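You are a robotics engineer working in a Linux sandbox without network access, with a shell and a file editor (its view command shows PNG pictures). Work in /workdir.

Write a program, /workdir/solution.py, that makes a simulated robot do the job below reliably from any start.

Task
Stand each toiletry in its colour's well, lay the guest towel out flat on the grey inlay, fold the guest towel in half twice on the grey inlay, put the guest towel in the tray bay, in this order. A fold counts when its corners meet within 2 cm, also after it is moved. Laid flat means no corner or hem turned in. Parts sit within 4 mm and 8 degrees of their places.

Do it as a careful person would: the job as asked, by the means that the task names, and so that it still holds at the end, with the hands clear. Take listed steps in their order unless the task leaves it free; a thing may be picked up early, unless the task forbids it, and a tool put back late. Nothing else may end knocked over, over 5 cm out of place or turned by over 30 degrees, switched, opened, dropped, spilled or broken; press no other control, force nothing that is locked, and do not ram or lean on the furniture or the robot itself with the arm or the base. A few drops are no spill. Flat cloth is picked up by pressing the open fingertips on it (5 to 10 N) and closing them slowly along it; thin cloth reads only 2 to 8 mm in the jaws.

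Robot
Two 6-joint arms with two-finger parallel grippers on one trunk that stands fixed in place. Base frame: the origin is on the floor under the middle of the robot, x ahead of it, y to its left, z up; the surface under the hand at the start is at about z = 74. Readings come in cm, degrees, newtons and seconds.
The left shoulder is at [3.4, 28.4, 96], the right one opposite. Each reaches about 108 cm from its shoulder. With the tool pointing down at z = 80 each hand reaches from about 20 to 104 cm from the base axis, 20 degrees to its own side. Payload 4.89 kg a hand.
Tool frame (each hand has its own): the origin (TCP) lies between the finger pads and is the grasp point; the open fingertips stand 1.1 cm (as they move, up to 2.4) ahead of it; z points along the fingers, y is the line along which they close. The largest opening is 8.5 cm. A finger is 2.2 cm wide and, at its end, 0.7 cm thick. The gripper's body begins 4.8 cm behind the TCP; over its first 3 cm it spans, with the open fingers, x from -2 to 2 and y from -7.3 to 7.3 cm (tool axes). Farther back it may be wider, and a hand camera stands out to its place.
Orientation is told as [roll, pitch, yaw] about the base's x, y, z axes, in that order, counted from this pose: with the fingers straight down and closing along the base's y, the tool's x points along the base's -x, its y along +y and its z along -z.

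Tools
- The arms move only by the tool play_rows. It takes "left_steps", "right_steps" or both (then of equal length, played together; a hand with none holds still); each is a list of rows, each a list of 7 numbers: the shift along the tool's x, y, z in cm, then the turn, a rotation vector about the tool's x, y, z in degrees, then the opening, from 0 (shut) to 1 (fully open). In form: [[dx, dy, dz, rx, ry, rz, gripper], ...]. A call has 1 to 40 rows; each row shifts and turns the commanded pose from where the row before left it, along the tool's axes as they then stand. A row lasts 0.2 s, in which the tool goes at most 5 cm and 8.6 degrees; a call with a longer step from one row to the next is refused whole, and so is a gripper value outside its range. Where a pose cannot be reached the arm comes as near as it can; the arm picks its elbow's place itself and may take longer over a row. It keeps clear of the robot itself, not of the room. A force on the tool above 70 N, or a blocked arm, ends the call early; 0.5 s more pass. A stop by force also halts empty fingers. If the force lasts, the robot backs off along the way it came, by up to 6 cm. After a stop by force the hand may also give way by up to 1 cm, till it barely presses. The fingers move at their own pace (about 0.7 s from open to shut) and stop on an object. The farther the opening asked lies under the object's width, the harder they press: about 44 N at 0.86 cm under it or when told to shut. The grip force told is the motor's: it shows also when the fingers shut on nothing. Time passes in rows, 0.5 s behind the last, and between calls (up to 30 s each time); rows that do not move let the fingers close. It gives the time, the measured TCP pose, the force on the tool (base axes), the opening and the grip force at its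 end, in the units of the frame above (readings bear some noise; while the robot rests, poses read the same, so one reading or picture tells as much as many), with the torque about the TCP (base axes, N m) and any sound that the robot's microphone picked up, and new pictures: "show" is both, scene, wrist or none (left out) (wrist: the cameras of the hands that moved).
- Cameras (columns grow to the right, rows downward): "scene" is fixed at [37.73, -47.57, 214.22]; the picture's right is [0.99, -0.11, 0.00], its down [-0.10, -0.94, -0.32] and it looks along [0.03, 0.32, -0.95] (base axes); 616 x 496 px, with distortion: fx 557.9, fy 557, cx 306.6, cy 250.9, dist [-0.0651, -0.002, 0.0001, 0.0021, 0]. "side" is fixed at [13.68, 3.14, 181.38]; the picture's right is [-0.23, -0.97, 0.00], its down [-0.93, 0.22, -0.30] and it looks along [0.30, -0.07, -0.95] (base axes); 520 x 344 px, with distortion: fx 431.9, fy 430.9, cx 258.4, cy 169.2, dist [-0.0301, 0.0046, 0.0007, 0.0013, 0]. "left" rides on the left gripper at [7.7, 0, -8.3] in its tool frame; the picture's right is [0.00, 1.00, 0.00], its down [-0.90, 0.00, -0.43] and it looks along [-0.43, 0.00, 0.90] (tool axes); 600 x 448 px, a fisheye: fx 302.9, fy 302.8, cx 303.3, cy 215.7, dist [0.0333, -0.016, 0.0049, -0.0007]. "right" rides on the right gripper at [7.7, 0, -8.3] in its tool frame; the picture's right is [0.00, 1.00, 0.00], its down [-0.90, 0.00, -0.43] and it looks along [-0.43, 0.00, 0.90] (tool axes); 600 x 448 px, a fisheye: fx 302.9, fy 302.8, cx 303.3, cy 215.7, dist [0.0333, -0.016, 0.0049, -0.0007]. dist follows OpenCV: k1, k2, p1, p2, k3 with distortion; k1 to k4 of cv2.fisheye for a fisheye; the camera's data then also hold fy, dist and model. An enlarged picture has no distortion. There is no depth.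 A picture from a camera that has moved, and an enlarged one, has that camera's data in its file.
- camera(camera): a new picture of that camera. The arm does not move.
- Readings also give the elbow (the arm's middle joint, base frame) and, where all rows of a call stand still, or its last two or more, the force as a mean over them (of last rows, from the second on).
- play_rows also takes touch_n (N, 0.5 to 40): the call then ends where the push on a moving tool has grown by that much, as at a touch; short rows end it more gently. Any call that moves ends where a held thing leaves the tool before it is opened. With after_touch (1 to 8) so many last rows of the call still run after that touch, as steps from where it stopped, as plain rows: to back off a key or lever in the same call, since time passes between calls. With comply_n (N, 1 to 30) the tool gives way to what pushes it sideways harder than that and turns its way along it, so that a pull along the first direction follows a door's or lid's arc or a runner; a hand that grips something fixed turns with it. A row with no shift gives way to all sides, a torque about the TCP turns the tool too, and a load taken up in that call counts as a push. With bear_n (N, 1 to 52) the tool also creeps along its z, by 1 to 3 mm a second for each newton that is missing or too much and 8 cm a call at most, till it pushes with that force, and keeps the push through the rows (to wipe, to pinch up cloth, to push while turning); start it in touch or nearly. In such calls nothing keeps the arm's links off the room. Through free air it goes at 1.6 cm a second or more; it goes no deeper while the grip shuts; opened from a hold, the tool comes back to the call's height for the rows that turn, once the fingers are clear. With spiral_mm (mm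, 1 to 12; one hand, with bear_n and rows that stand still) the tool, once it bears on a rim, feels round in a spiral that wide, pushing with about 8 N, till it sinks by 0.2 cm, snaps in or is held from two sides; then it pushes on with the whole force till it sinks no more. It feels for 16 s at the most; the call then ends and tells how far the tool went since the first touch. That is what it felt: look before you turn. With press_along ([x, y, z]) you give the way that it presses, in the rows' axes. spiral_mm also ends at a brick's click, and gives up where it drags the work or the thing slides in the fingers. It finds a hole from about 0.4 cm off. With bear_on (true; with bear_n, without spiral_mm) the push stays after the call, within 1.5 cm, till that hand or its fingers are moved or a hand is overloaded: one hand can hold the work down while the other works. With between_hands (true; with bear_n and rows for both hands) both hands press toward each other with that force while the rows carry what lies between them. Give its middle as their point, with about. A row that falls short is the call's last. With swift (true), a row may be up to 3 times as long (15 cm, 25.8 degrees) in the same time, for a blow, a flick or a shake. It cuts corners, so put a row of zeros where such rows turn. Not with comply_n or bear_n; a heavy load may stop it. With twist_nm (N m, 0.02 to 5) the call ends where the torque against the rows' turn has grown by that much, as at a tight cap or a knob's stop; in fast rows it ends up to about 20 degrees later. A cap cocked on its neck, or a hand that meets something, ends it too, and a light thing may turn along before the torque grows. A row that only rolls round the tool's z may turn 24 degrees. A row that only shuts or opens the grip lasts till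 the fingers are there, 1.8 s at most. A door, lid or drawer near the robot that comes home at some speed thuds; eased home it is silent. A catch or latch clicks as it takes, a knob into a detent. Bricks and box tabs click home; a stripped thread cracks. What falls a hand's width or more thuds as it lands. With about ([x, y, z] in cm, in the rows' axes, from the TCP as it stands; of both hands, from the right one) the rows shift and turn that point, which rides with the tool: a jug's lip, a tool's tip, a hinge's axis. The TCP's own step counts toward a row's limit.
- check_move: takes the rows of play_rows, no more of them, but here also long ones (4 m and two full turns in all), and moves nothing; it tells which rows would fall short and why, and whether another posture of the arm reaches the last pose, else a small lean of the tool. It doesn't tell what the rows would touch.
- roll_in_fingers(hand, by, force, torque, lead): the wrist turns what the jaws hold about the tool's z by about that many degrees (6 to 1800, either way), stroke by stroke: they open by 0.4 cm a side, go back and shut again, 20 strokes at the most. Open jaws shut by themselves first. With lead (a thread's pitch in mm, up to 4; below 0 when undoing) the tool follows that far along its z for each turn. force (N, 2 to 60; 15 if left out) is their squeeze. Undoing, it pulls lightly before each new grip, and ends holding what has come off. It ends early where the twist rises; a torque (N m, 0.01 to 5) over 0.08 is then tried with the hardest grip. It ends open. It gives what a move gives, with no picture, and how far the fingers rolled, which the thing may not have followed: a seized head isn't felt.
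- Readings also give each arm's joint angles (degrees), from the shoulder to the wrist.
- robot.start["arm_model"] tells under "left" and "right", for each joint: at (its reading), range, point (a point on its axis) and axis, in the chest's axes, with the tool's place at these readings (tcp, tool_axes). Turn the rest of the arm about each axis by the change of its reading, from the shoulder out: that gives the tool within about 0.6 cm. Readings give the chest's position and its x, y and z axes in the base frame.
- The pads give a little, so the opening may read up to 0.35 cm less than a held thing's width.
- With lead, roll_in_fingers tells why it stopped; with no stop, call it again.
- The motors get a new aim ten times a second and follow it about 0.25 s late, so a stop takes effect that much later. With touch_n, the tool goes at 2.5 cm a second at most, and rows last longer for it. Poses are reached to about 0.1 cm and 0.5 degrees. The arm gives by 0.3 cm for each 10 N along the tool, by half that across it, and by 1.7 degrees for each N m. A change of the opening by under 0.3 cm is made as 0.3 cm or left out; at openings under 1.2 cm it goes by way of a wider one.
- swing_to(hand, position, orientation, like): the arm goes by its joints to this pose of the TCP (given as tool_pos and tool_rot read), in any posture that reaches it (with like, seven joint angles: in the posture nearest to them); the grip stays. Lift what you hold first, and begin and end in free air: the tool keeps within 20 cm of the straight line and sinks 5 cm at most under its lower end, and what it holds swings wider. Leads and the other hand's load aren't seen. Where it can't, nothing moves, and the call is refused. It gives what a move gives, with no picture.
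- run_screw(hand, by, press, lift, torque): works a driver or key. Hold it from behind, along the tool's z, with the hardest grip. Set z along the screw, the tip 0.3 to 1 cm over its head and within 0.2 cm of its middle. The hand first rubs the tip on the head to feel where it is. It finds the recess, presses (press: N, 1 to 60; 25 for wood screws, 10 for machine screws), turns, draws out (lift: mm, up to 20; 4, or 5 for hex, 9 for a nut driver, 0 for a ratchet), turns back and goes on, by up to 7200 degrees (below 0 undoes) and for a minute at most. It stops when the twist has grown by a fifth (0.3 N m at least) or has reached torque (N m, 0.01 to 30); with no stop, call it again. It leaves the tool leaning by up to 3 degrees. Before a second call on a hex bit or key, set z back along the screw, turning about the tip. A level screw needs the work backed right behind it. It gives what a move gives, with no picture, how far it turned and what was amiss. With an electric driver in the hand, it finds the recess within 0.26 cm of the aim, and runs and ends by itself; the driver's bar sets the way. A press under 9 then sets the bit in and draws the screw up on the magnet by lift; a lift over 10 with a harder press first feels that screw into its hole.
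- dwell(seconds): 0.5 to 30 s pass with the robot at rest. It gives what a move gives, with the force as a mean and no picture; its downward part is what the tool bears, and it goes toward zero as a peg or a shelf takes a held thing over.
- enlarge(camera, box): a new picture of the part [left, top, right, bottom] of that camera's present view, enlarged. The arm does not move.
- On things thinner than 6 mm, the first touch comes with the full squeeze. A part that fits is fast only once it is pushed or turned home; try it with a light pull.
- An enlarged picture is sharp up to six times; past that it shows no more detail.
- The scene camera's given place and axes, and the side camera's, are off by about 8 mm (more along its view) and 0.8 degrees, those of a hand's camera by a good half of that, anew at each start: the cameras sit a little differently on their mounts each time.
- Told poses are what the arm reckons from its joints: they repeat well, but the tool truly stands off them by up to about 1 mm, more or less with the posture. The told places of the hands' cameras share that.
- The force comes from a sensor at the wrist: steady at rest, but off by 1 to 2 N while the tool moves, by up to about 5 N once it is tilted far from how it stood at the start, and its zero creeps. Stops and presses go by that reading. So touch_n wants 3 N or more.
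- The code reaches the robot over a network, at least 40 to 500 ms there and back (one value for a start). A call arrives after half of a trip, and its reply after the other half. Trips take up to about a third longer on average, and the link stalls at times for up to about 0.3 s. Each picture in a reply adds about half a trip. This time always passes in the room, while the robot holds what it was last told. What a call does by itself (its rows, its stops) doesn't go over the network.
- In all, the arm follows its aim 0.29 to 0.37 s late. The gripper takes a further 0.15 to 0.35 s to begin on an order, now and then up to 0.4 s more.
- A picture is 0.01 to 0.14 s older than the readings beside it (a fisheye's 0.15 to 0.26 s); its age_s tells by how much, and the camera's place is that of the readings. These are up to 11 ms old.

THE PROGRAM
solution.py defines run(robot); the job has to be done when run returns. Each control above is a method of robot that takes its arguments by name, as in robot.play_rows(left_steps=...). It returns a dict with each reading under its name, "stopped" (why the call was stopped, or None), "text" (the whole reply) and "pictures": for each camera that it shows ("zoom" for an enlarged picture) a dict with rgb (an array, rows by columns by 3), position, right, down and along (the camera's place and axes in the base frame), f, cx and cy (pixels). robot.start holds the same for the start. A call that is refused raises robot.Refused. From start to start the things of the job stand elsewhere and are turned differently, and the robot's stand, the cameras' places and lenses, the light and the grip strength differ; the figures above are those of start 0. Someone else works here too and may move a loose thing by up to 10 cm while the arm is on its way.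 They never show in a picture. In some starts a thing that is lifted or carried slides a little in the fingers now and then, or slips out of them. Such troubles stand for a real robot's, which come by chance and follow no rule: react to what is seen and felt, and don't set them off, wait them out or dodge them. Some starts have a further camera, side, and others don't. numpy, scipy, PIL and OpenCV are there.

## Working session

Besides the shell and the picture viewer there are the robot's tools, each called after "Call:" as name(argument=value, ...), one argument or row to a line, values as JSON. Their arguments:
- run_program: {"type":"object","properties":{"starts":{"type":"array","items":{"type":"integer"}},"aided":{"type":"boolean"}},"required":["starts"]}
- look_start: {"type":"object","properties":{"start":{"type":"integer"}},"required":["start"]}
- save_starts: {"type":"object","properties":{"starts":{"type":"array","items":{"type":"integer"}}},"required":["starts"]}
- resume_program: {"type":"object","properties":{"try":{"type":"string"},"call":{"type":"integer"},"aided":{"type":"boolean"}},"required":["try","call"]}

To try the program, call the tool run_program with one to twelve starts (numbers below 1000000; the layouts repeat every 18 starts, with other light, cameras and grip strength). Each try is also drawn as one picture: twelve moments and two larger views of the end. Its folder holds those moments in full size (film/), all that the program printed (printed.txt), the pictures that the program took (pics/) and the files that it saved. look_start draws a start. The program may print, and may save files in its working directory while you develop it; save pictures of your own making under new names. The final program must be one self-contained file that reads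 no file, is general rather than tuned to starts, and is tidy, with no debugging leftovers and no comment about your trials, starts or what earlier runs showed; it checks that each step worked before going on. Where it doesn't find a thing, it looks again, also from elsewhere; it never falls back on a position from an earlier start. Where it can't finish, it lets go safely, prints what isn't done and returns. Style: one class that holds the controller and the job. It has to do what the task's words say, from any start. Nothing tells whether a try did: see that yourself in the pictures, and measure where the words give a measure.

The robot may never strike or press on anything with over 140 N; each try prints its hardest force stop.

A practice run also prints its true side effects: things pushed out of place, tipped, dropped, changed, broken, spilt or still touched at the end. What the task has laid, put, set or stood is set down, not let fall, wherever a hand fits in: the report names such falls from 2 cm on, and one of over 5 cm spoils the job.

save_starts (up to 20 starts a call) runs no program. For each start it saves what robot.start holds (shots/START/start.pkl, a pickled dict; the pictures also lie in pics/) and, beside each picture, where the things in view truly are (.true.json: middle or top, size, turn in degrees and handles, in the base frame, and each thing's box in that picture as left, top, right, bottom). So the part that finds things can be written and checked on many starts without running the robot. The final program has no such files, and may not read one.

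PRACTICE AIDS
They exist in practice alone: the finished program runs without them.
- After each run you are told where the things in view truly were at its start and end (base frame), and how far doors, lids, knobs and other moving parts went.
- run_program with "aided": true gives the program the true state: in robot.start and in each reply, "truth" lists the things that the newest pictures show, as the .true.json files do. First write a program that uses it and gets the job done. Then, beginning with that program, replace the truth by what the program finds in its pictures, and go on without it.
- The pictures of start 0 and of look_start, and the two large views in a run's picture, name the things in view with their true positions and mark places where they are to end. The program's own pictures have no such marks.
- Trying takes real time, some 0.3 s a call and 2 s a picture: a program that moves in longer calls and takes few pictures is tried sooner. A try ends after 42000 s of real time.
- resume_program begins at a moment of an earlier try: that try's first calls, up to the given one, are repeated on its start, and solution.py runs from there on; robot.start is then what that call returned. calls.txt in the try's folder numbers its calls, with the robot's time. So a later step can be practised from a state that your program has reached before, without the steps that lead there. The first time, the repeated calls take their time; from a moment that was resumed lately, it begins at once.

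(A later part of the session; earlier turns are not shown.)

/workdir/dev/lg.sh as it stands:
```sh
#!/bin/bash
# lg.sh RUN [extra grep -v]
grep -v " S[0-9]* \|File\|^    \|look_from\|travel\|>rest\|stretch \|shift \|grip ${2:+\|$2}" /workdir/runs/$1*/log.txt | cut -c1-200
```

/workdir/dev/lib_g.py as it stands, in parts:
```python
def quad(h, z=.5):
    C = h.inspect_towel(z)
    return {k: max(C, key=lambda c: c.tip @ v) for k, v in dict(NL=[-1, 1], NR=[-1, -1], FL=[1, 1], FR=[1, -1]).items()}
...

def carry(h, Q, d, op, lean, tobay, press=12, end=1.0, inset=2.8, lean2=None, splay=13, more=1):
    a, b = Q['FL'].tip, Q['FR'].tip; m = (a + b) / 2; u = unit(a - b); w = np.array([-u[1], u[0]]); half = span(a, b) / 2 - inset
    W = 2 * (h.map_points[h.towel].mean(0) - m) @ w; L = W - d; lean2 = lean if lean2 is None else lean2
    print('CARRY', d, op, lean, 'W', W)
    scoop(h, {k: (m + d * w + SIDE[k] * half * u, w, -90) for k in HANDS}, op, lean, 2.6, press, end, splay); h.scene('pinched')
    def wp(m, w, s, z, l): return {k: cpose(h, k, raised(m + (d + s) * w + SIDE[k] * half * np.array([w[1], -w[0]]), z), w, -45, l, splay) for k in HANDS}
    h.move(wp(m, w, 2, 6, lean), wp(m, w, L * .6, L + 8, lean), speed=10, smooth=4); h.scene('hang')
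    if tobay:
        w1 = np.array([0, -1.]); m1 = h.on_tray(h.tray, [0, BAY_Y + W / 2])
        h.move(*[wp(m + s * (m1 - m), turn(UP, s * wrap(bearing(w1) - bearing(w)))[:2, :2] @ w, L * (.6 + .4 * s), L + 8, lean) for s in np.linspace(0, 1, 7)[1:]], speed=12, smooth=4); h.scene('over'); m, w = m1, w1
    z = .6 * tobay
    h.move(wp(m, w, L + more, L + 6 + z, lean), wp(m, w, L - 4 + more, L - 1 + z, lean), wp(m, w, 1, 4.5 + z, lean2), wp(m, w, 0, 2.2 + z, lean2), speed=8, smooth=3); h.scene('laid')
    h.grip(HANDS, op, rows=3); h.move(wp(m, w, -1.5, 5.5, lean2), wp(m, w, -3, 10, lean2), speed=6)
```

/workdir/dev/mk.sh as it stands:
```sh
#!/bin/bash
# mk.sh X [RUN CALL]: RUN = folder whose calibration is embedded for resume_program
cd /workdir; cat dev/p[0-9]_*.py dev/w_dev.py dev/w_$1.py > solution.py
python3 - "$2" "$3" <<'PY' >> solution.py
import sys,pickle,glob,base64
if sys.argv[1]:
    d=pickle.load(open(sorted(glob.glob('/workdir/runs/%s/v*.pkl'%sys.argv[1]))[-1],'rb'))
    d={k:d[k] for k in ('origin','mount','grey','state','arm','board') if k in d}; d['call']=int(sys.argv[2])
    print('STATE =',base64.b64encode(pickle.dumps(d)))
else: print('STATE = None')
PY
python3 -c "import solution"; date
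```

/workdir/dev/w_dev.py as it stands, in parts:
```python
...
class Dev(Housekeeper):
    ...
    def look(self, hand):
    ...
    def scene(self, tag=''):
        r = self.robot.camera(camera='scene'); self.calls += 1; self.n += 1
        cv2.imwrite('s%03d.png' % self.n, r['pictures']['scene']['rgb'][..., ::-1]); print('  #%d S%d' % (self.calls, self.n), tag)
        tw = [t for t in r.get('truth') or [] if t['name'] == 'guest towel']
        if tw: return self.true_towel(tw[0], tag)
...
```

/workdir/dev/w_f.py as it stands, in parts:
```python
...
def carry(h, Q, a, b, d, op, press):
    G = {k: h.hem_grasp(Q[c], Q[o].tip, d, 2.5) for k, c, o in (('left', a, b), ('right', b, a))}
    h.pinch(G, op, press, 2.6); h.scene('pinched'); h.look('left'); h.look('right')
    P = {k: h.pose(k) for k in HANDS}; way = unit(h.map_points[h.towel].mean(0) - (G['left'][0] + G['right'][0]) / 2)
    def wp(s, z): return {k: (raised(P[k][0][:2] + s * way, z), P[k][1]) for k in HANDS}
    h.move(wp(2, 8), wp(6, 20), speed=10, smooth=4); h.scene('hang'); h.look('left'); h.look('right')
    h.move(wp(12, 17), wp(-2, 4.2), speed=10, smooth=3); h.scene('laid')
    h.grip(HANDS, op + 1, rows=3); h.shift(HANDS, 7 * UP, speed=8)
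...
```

Call:
resume_program(
  try="015_start12",
  call=314,
  aided=true,
)

```text
start 12: the program ran to its end; ended at 848 s after 43 calls; force stops 0; side effects: none; picture: runs/027_start12/film.png
truly, at the start (base frame, cm): bath oil flask middle [66.5, 25.1, 78.7], turned -90.0 degrees; mouthwash flask middle [51.7, 21.4, 78.4], turned -152.0 degrees; hand cream flask middle [59.8, 16.6, 75.3], turned -180.0 degrees; bath salts jar middle [63.5, 30.2, 77.7], turned -176.0 degrees; sun lotion flask middle [79.5, 31.4, 75.2], turned -93.0 degrees; lip balm pot middle [48.6, 30.3, 77.3], turned -82.0 degrees; guest towel middle [57.5, -6.3, 76.4], its own corners [[53.6, -6.6, 74.3], [66.1, -13.9, 74.3], [69.0, -1.7, 74.3], [41.6, -5.1, 74.3]], 26% lying open; grey inlay top [61.0, -6.0, 74.0], turned -90.0 degrees; tray bay top [60.0, -43.1, 74.6], turned -90.0 degrees; work board middle [60.0, 25.5, 74.4], turned -90.0 degrees; bath tray middle [60.0, -46.5, 75.1], turned -90.0 degrees; letter box door of flat 8 middle [44.2, -69.6, 100.7], turned to 0.0 degrees (shut 0.0, open 88.0); letter flap of flat 8 middle [44.2, -69.6, 104.0], turned to -0.0 degrees (shut 0.0, open 80.0); letter box door of flat 7 middle [71.2, -69.6, 100.7], turned to 0.0 degrees (shut 0.0, open 88.0); letter flap of flat 7 middle [71.2, -69.6, 104.0], turned to -0.0 degrees (shut 0.0, open 80.0); letter box door of flat 6 middle [44.2, -69.6, 113.2], turned to 0.0 degrees (shut 0.0, open 88.0)
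truly, at the end (base frame, cm): bath oil flask middle [72.2, -55.1, 78.4], turned 165.0 degrees; mouthwash flask middle [67.4, -55.1, 78.1], turned 148.0 degrees; hand cream flask middle [62.5, -55.1, 78.0], turned 161.0 degrees; bath salts jar middle [57.5, -55.1, 77.4], turned 64.0 degrees; sun lotion flask middle [52.7, -55.1, 78.2], turned -41.0 degrees; lip balm pot middle [47.8, -55.1, 77.0], turned 158.0 degrees; guest towel middle [59.1, -43.4, 76.1], its own corners [[48.9, -46.7, 74.9], [47.8, -48.1, 75.2], [47.7, -50.3, 74.9], [48.8, -49.4, 76.4]], 26% lying open; grey inlay top [61.0, -6.0, 74.0], turned -90.0 degrees; tray bay top [60.0, -43.1, 74.6], turned -90.0 degrees; bath tray middle [60.0, -46.5, 75.1], turned -90.0 degrees; work board middle [60.0, 25.5, 74.4], turned -90.0 degrees; letter box lock of flat 7 middle [61.2, -71.0, 99.0], turned to 0.0 degrees (shut 0.0, open 90.0); letter box door of flat 7 middle [71.2, -69.6, 100.7], turned to 0.0 degrees (shut 0.0, open 88.0); letter flap of flat 7 middle [71.2, -69.6, 104.0], turned to -0.0 degrees (shut 0.0, open 80.0); letter box door of flat 8 middle [44.2, -69.6, 100.7], turned to 0.0 degrees (shut 0.0, open 88.0); letter flap of flat 8 middle [44.2, -69.6, 104.0], turned to -0.0 degrees (shut 0.0, open 80.0)
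truly, parts that move: letter box door of flat 8 turns from 0 (shut) to 88 (open) degrees: 0 at the start, 0 to 0 on the way, 0 at the end; letter flap of flat 8 turns from 0 (shut) to 80 (open) degrees: -0 at the start, -0 to -0 on the way, -0 at the end; letter box door of flat 7 turns from 0 (shut) to 88 (open) degrees: 0 at the start, 0 to 0 on the way, 0 at the end; letter flap of flat 7 turns from 0 (shut) to 80 (open) degrees: -0 at the start, -0 to -0 on the way, -0 at the end; letter box door of flat 6 turns from 0 (shut) to 88 (open) degrees: 0 at the start, 0 to 0 on the way, 0 at the end; letter box lock of flat 8 turns from 0 (shut) to 90 (open) degrees: 0 at the start, 0 to 0 on the way, 0 at the end; letter box lock of flat 7 turns from 0 (shut) to 90 (open) degrees: 0 at the start, 0 to 0 on the way, 0 at the end
None fails 0 real 368
```

```bash
cd /workdir/dev && ./lg.sh 027; ls ../runs/027*/v* | xargs -n1 basename | xargs
```

```text
TRUE  -12.1,22.4,0.3 | -12.0,-22.5,0.3 | 17.6,-22.4,0.5 | 17.5,22.2,0.5 top 0.9 open 1.0 
SEEN area 1347 -11.9,-22.4 45 f0.3 s0.9 | 17.6,-22.4 136 f0.2 s-0.9 | 17.4,22.0 -137 f0.3 s0.9 | -12.0,22.4 -45 f0.2 s-0.9
  #319 t749  L -10.4,-19.7,2.7/-0,-0,0 F2,-4,9 w0.31/35 R 16.3,-19.6,2.7/-0,-0,-0 F-0,-2,11 w0.36/35 
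TRUE pinched -12.2,21.7,0.3 | -11.8,-19.9,0.2 | 16.9,-19.7,0.4 | 17.4,21.8,0.5 top 1.3 open 0.97 
  #321 t756  L -11.6,20.4,3.9/0,0,-1 F0,-1,2 w0.31/35 R 15.2,19.8,3.7/0,0,-1 F-0,0,1 w0.36/35 
E -11.6,20.2 15.3,19.8
TRUE held -12.2,21.9,0.3 | -12.5,19.8,0.8 | 15.8,19.7,1.4 | 17.1,21.9,0.3 top 2.5 open 0.5 
  #323 V5 left 
TRUE  -12.2,21.9,0.3 | -12.5,19.8,0.7 | 15.8,19.7,1.4 | 17.1,21.9,0.3 top 2.5 open 0.5 
  #324 V6 right 
  #326 t766  L -11.6,25.2,9.9/-0,0,-1 F-0,-1,0 w2.52/0 R 15.1,24.7,10.0/5,-7,-1 F0,0,0 w2.49/0 
TRUE free -12.2,21.8,0.3 | -12.2,22.4,1.9 | 16.4,22.6,2.0 | 17.3,21.8,0.3 top 2.0 open 0.51 
TRUE  -12.2,21.8,0.3 | -12.2,22.4,1.9 | 16.4,22.6,2.0 | 17.3,21.8,0.3 top 2.0 open 0.51 
SEEN area 635 -12.9,1.6 40 f0.1 s0.0 | 17.5,2.0 140 f0.2 s0.0 | 17.0,22.9 -136 f0.5 s0.8 | -12.3,22.5 -46 f0.2 s-0.9
  #332 t781  L 14.2,20.7,2.8/-0,9,-88 F2,-2,10 w0.59/24 R 14.7,3.3,2.8/0,10,91 F4,1,10 w0.59/23 
TRUE pinched -11.9,21.4,0.3 | -11.9,22.0,1.9 | 14.3,22.6,2.9 | 14.0,21.6,0.7 top 3.2 open 0.46 
  #334 t786  L -11.3,20.5,4.5/-1,-24,-92 F-2,-2,1 w0.45/35 R -11.8,2.8,4.3/-1,-25,89 F0,0,3 w0.56/22 
E -10.1,20.4 -10.6,2.8
TRUE held -12.0,21.4,0.3 | -11.9,22.2,1.6 | -11.2,22.3,4.6 | -10.3,21.3,2.6 top 4.6 open 0.24 
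  #336 V12 left 
TRUE  -12.0,21.4,0.3 | -11.9,22.2,1.6 | -11.2,22.3,4.6 | -10.3,21.3,2.6 top 4.6 open 0.24 
  #337 V13 right 
  #339 t797  L -16.1,20.7,10.8/-1,-25,-92 F-1,-1,-0 w2.44/0 R -16.8,3.0,10.8/-1,-25,88 F1,-1,1 w2.49/0 
TRUE free -12.0,21.4,0.3 | -12.0,22.3,0.8 | -13.5,22.9,0.8 | -12.8,21.1,2.5 top 3.3 open 0.27 
TRUE  -12.0,21.4,0.3 | -12.0,22.3,0.8 | -13.5,22.9,0.8 | -12.8,21.1,2.5 top 3.3 open 0.27 
SEEN area 352 -13.6,0.1 45 f0.2 s0.0 | 2.0,-0.3 132 f1.2 s0.0 | 1.6,22.3 -140 f0.5 s0.9 | -13.1,23.2 -46 f0.5 s-0.3
CARRY 3.5 5 25 W 15.796867538526524
  #345 t815  L -0.8,19.5,3.2/-15,24,-86 F2,-0,12 w1.20/34 R -0.7,2.3,2.9/13,25,-92 F2,4,14 w1.15/32 
TRUE pinched -11.9,21.9,0.3 | -11.8,22.8,0.8 | -13.3,23.5,0.8 | -12.2,21.8,2.6 top 5.5 open 0.25 
  #347 t819  L -8.5,19.5,21.9/-14,24,-86 F0,-8,-0 w1.12/33 R -8.0,2.0,21.8/13,25,-92 F0,10,-0 w1.04/28 
TRUE hang -8.5,22.4,7.6 | -11.0,21.5,8.5 | -11.2,22.8,8.2 | -12.8,21.8,10.4 top 22.5 open 0.11 
  #349 t827  L -9.7,-43.6,21.8/-32,-18,3 F6,-0,-1 w1.12/32 R 8.0,-44.4,22.7/-25,14,-3 F-8,1,-2 w1.01/26 
TRUE over -11.9,-43.9,7.5 | -11.5,-46.4,9.0 | -12.6,-47.0,8.6 | -11.7,-48.5,10.8 top 22.4 open 0.1 
  #351 t832  L -9.9,-32.0,5.0/-25,-14,3 F11,-0,-1 w1.12/31 R 7.9,-31.9,5.0/-25,14,-3 F-12,-0,-1 w1.01/26 
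TRUE laid -12.0,-40.8,0.9 | -13.2,-42.1,1.3 | -13.1,-44.2,0.9 | -12.2,-43.3,2.7 top 6.6 open 0.23 
  #354 t839  L -10.5,-29.1,12.2/-24,-13,3 F-1,-0,-1 w4.96/0 R 8.5,-29.0,12.3/-24,12,-3 F-0,-0,-2 w5.01/0 
TRUE  -12.0,-40.7,0.9 | -13.1,-42.1,1.2 | -13.2,-44.3,0.9 | -12.1,-43.4,2.4 top 4.8 open 0.26 
v001.pkl v002.pkl v005.pkl v006.pkl v008.pkl v009.pkl v012.pkl v013.pkl v015.pkl v016.pkl v021.pkl
```

```bash
cd /workdir/dev
python3 - <<'EOF'
s=open('lib_g.py').read()
s=s.replace("splay=13, more=1):","splay=13, more=1, hem=False):").replace("a, b = Q['FL'].tip, Q['FR'].tip;","a, b = (Q[k].tip for k in (('NL', 'NR') if hem else ('FL', 'FR'))); g = -1 if hem else 1; splay *= g;")
s=s.replace("w = np.array([-u[1], u[0]]); half","w = g * np.array([-u[1], u[0]]); half").replace("half * np.array([w[1], -w[0]])","g * half * np.array([w[1], -w[0]])")
s=s.replace("press, end, splay); h.scene('pinched')","press, end, splay); h.scene('pinched'); h.look('left')").replace("h.scene('hang')","h.scene('hang'); h.look('left')").replace("h.scene('laid')","h.scene('laid'); h.look('left')")
open('lib_g.py','w').write(s)
EOF
cat lib_g.py > w_g.py; cat >> w_g.py <<'EOF'
def main(h):
    Q = quad(h, 1.5)
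    carry(h, Q, 4, 5.5, 20, False, hem=True, more=3)
    Q = quad(h, 1.5)
    carry(h, Q, 3.3, 5, 25, False, hem=True, more=3)
    Q = quad(h, 1.5)
    carry(h, Q, 3.5, 5, 25, False, more=5)
    Q = quad(h, 1.5)
EOF
./mk.sh g 027_start12 339
```

```text
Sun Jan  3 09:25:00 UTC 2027
```

Call:
resume_program(
  try="027_start12",
  call=339,
  aided=true,
)

```text
start 12: the program ran to its end; ended at 927 s after 48 calls; force stops 0; side effects: none; picture: runs/028_start12/film.png
truly, at the start (base frame, cm): bath oil flask middle [66.5, 25.1, 78.7], turned -90.0 degrees; mouthwash flask middle [51.7, 21.4, 78.4], turned -152.0 degrees; hand cream flask middle [59.8, 16.6, 75.3], turned -180.0 degrees; bath salts jar middle [63.5, 30.2, 77.7], turned -176.0 degrees; sun lotion flask middle [79.5, 31.4, 75.2], turned -93.0 degrees; lip balm pot middle [48.6, 30.3, 77.3], turned -82.0 degrees; guest towel middle [57.5, -6.3, 76.4], its own corners [[53.6, -6.6, 74.3], [66.1, -13.9, 74.3], [69.0, -1.7, 74.3], [41.6, -5.1, 74.3]], 26% lying open; grey inlay top [61.0, -6.0, 74.0], turned -90.0 degrees; tray bay top [60.0, -43.1, 74.6], turned -90.0 degrees; work board middle [60.0, 25.5, 74.4], turned -90.0 degrees; bath tray middle [60.0, -46.5, 75.1], turned -90.0 degrees; letter box door of flat 8 middle [44.2, -69.6, 100.7], turned to 0.0 degrees (shut 0.0, open 88.0); letter flap of flat 8 middle [44.2, -69.6, 104.0], turned to -0.0 degrees (shut 0.0, open 80.0); letter box door of flat 7 middle [71.2, -69.6, 100.7], turned to 0.0 degrees (shut 0.0, open 88.0); letter flap of flat 7 middle [71.2, -69.6, 104.0], turned to -0.0 degrees (shut 0.0, open 80.0); letter box door of flat 6 middle [44.2, -69.6, 113.2], turned to 0.0 degrees (shut 0.0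, open 88.0)
truly, at the end (base frame, cm): bath oil flask middle [72.2, -55.1, 78.4], turned 165.0 degrees; mouthwash flask middle [67.4, -55.1, 78.1], turned 148.0 degrees; hand cream flask middle [62.5, -55.1, 78.0], turned 161.0 degrees; bath salts jar middle [57.5, -55.1, 77.4], turned 64.0 degrees; sun lotion flask middle [52.7, -55.1, 78.2], turned -41.0 degrees; lip balm pot middle [47.8, -55.1, 77.0], turned 158.0 degrees; guest towel middle [56.4, 5.7, 75.2], its own corners [[53.3, 16.2, 74.3], [49.6, 16.4, 74.3], [47.7, 16.2, 74.3], [48.6, 15.7, 75.7]], 28% lying open; grey inlay top [61.0, -6.0, 74.0], turned -90.0 degrees; tray bay top [60.0, -43.1, 74.6], turned -90.0 degrees; work board middle [60.0, 25.5, 74.4], turned -90.0 degrees; bath tray middle [60.0, -46.5, 75.1], turned -90.0 degrees
truly, parts that move: letter box door of flat 8 turns from 0 (shut) to 88 (open) degrees: 0 at the start, 0 to 0 on the way, 0 at the end; letter flap of flat 8 turns from 0 (shut) to 80 (open) degrees: -0 at the start, -0 to -0 on the way, -0 at the end; letter box door of flat 7 turns from 0 (shut) to 88 (open) degrees: 0 at the start, 0 to 0 on the way, 0 at the end; letter flap of flat 7 turns from 0 (shut) to 80 (open) degrees: -0 at the start, -0 to -0 on the way, -0 at the end; letter box door of flat 6 turns from 0 (shut) to 88 (open) degrees: 0 at the start, 0 to 0 on the way, 0 at the end
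None fails 0 real 602
```

```bash
cd /workdir/dev && ./lg.sh 028 "TRUE  .*open 0.[01]\| V[0-9]"; ls ../runs/028*/v* | xargs -n1 basename | xargs
```

```text
TRUE  -12.0,21.4,0.3 | -12.0,22.3,0.8 | -13.5,22.9,0.8 | -12.8,21.1,2.5 top 3.3 open 0.27 
SEEN area 351 -13.7,0.0 45 f0.3 s0.0 | 1.9,-0.2 131 f1.1 s0.0 | 1.6,22.3 -139 f0.5 s0.9 | -13.2,23.1 -46 f0.6 s-0.3
CARRY 4 5.5 20 W 14.608334377968955
  #344 t815  L -9.9,20.5,3.2/-14,-20,-94 F0,-0,13 w0.87/35 R -10.4,2.5,3.6/13,-21,-89 F1,-1,14 w0.81/33 
TRUE pinched -11.3,21.7,0.3 | -9.5,21.9,2.3 | -9.7,22.6,1.9 | -10.0,21.1,4.3 top 4.6 open 0.22 
TRUE  -11.3,21.7,0.3 | -9.5,21.9,2.3 | -9.7,22.6,1.9 | -10.0,21.1,4.3 top 4.6 open 0.22 
  #347 t820  L -3.5,20.5,20.1/-14,-18,-94 F-2,-6,-2 w0.81/35 R -4.0,2.1,20.2/13,-19,-89 F1,5,2 w0.81/32 
TRUE hang -13.3,12.0,0.3 | -3.1,21.9,19.2 | -3.3,22.6,18.8 | -3.6,21.0,21.2 top 21.2 open 0.15 
  #350 t826  L -10.0,20.7,4.4/-14,-19,-94 F-1,-11,-0 w0.81/35 R -10.4,2.2,4.5/13,-20,-89 F1,9,3 w0.76/32 
TRUE laid -8.8,12.5,0.3 | -9.7,22.2,3.4 | -9.8,22.8,3.0 | -10.2,21.3,5.4 top 5.4 open 0.23 
TRUE  -8.8,12.5,0.3 | -9.7,22.2,3.4 | -9.9,22.8,3.0 | -10.2,21.3,5.4 top 5.4 open 0.23 
  #354 t833  L -13.1,21.2,12.5/-13,-19,-94 F-1,-1,-1 w5.52/0 R -13.5,2.1,12.1/12,-20,-89 F1,-1,2 w5.49/0 
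TRUE  -8.8,12.5,0.3 | -12.1,21.9,0.3 | -13.6,22.5,0.4 | -12.7,21.3,1.9 top 3.3 open 0.28 
SEEN area 363 -13.8,0.1 40 f0.7 s0.0 | 2.3,0.4 129 f0.9 s0.0 | 1.6,22.6 -125 f0.8 s0.9 | -13.1,22.7 -41 f0.5 s-0.6
CARRY 3.3 5 25 W 16.292593908367003
  #359 t859  L -10.7,20.0,2.8/-14,-25,-94 F-5,-0,12 w0.84/30 R -11.4,2.5,3.0/13,-25,-89 F-1,-0,11 w0.67/14 
TRUE pinched -8.5,12.6,0.2 | -10.0,21.6,1.1 | -10.5,22.1,0.5 | -10.8,21.0,3.1 top 3.4 open 0.24 
TRUE  -8.5,12.6,0.2 | -10.0,21.6,1.1 | -10.5,22.1,0.5 | -10.8,21.0,3.1 top 3.4 open 0.24 
  #362 t864  L -2.8,20.1,22.7/-14,-23,-95 F-2,-4,-1 w0.76/28 R -3.5,2.2,22.8/13,-25,-89 F1,3,2 w0.67/14 
TRUE hang -8.2,13.8,0.3 | -2.1,21.7,21.0 | -2.5,22.1,20.4 | -2.8,21.1,23.0 top 23.0 open 0.12 
  #365 t870  L -10.7,20.4,4.2/-15,-24,-95 F-2,-6,0 w0.76/28 R -11.4,2.3,4.3/13,-25,-89 F1,5,3 w0.67/13 
TRUE laid -6.1,17.0,0.3 | -10.0,22.0,2.5 | -10.4,22.5,1.9 | -10.8,21.3,4.5 top 4.5 open 0.27 
TRUE  -6.1,17.0,0.3 | -10.0,22.0,2.5 | -10.4,22.5,1.9 | -10.8,21.3,4.5 top 4.5 open 0.27 
  #369 t877  L -13.9,20.6,12.1/-14,-24,-95 F-2,-1,-1 w5.01/0 R -14.5,2.2,12.0/12,-25,-89 F0,-1,2 w4.96/0 
TRUE  -5.9,16.9,0.3 | -10.9,22.3,0.4 | -12.7,22.4,0.5 | -12.6,21.1,1.9 top 3.4 open 0.3 
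SEEN area 380 -13.1,0.8 48 f0.6 s0.0 | 2.8,0.8 131 f0.8 s0.0 | 4.0,23.1 -139 f1.2 s0.9 | -12.6,22.7 -39 f0.7 s-0.9
CARRY 3.5 5 25 W 14.83673584897005
  #374 t900  L 1.3,20.6,2.9/-12,25,-90 F2,1,12 w1.09/31 R 0.2,3.7,3.0/15,24,-96 F-2,4,15 w1.32/32 
TRUE pinched -6.4,17.1,0.3 | -11.2,22.6,0.3 | -13.0,22.8,0.5 | -12.3,21.7,1.9 top 4.1 open 0.25 
TRUE  -6.4,17.1,0.3 | -11.2,22.6,0.3 | -13.0,22.8,0.5 | -12.3,21.7,1.9 top 4.1 open 0.25 
  #377 t905  L -5.6,21.2,21.0/-12,25,-90 F-0,-3,-0 w0.95/28 R -6.5,3.6,20.8/15,24,-96 F1,5,-1 w1.12/24 
TRUE hang -5.7,21.8,8.5 | -7.7,22.0,6.2 | -8.2,21.8,5.1 | -9.3,21.2,6.9 top 21.3 open 0.09 
  #380 t912  L 1.4,20.9,4.3/-12,25,-90 F-0,-4,0 w0.95/28 R 0.4,3.3,4.4/15,24,-96 F-0,7,0 w1.12/24 
TRUE laid -7.6,22.2,0.3 | -11.3,22.4,0.3 | -13.2,22.2,0.3 | -12.3,21.7,1.7 top 4.8 open 0.24 
TRUE  -7.6,22.2,0.3 | -11.3,22.4,0.3 | -13.2,22.2,0.3 | -12.3,21.7,1.7 top 4.8 open 0.24 
  #384 t918  L 4.4,21.0,12.0/-12,25,-90 F-0,1,0 w5.01/0 R 3.5,2.8,12.0/15,24,-96 F-0,2,-0 w5.04/0 
TRUE  -7.6,22.2,0.3 | -11.3,22.4,0.3 | -13.2,22.2,0.3 | -12.3,21.7,1.7 top 3.1 open 0.28 
SEEN area 362 -13.4,0.6 41 f0.5 s0.0 | 2.8,0.4 136 f0.8 s0.0 | 3.6,23.0 -142 f1.3 s0.9 | -12.7,22.5 -40 f0.6 s-0.8
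v001.pkl v002.pkl v004.pkl v006.pkl v008.pkl v009.pkl v010.pkl v012.pkl v014.pkl v016.pkl v017.pkl v018.pkl v020.pkl v022.pkl v024.pkl v025.pkl v026.pkl
```

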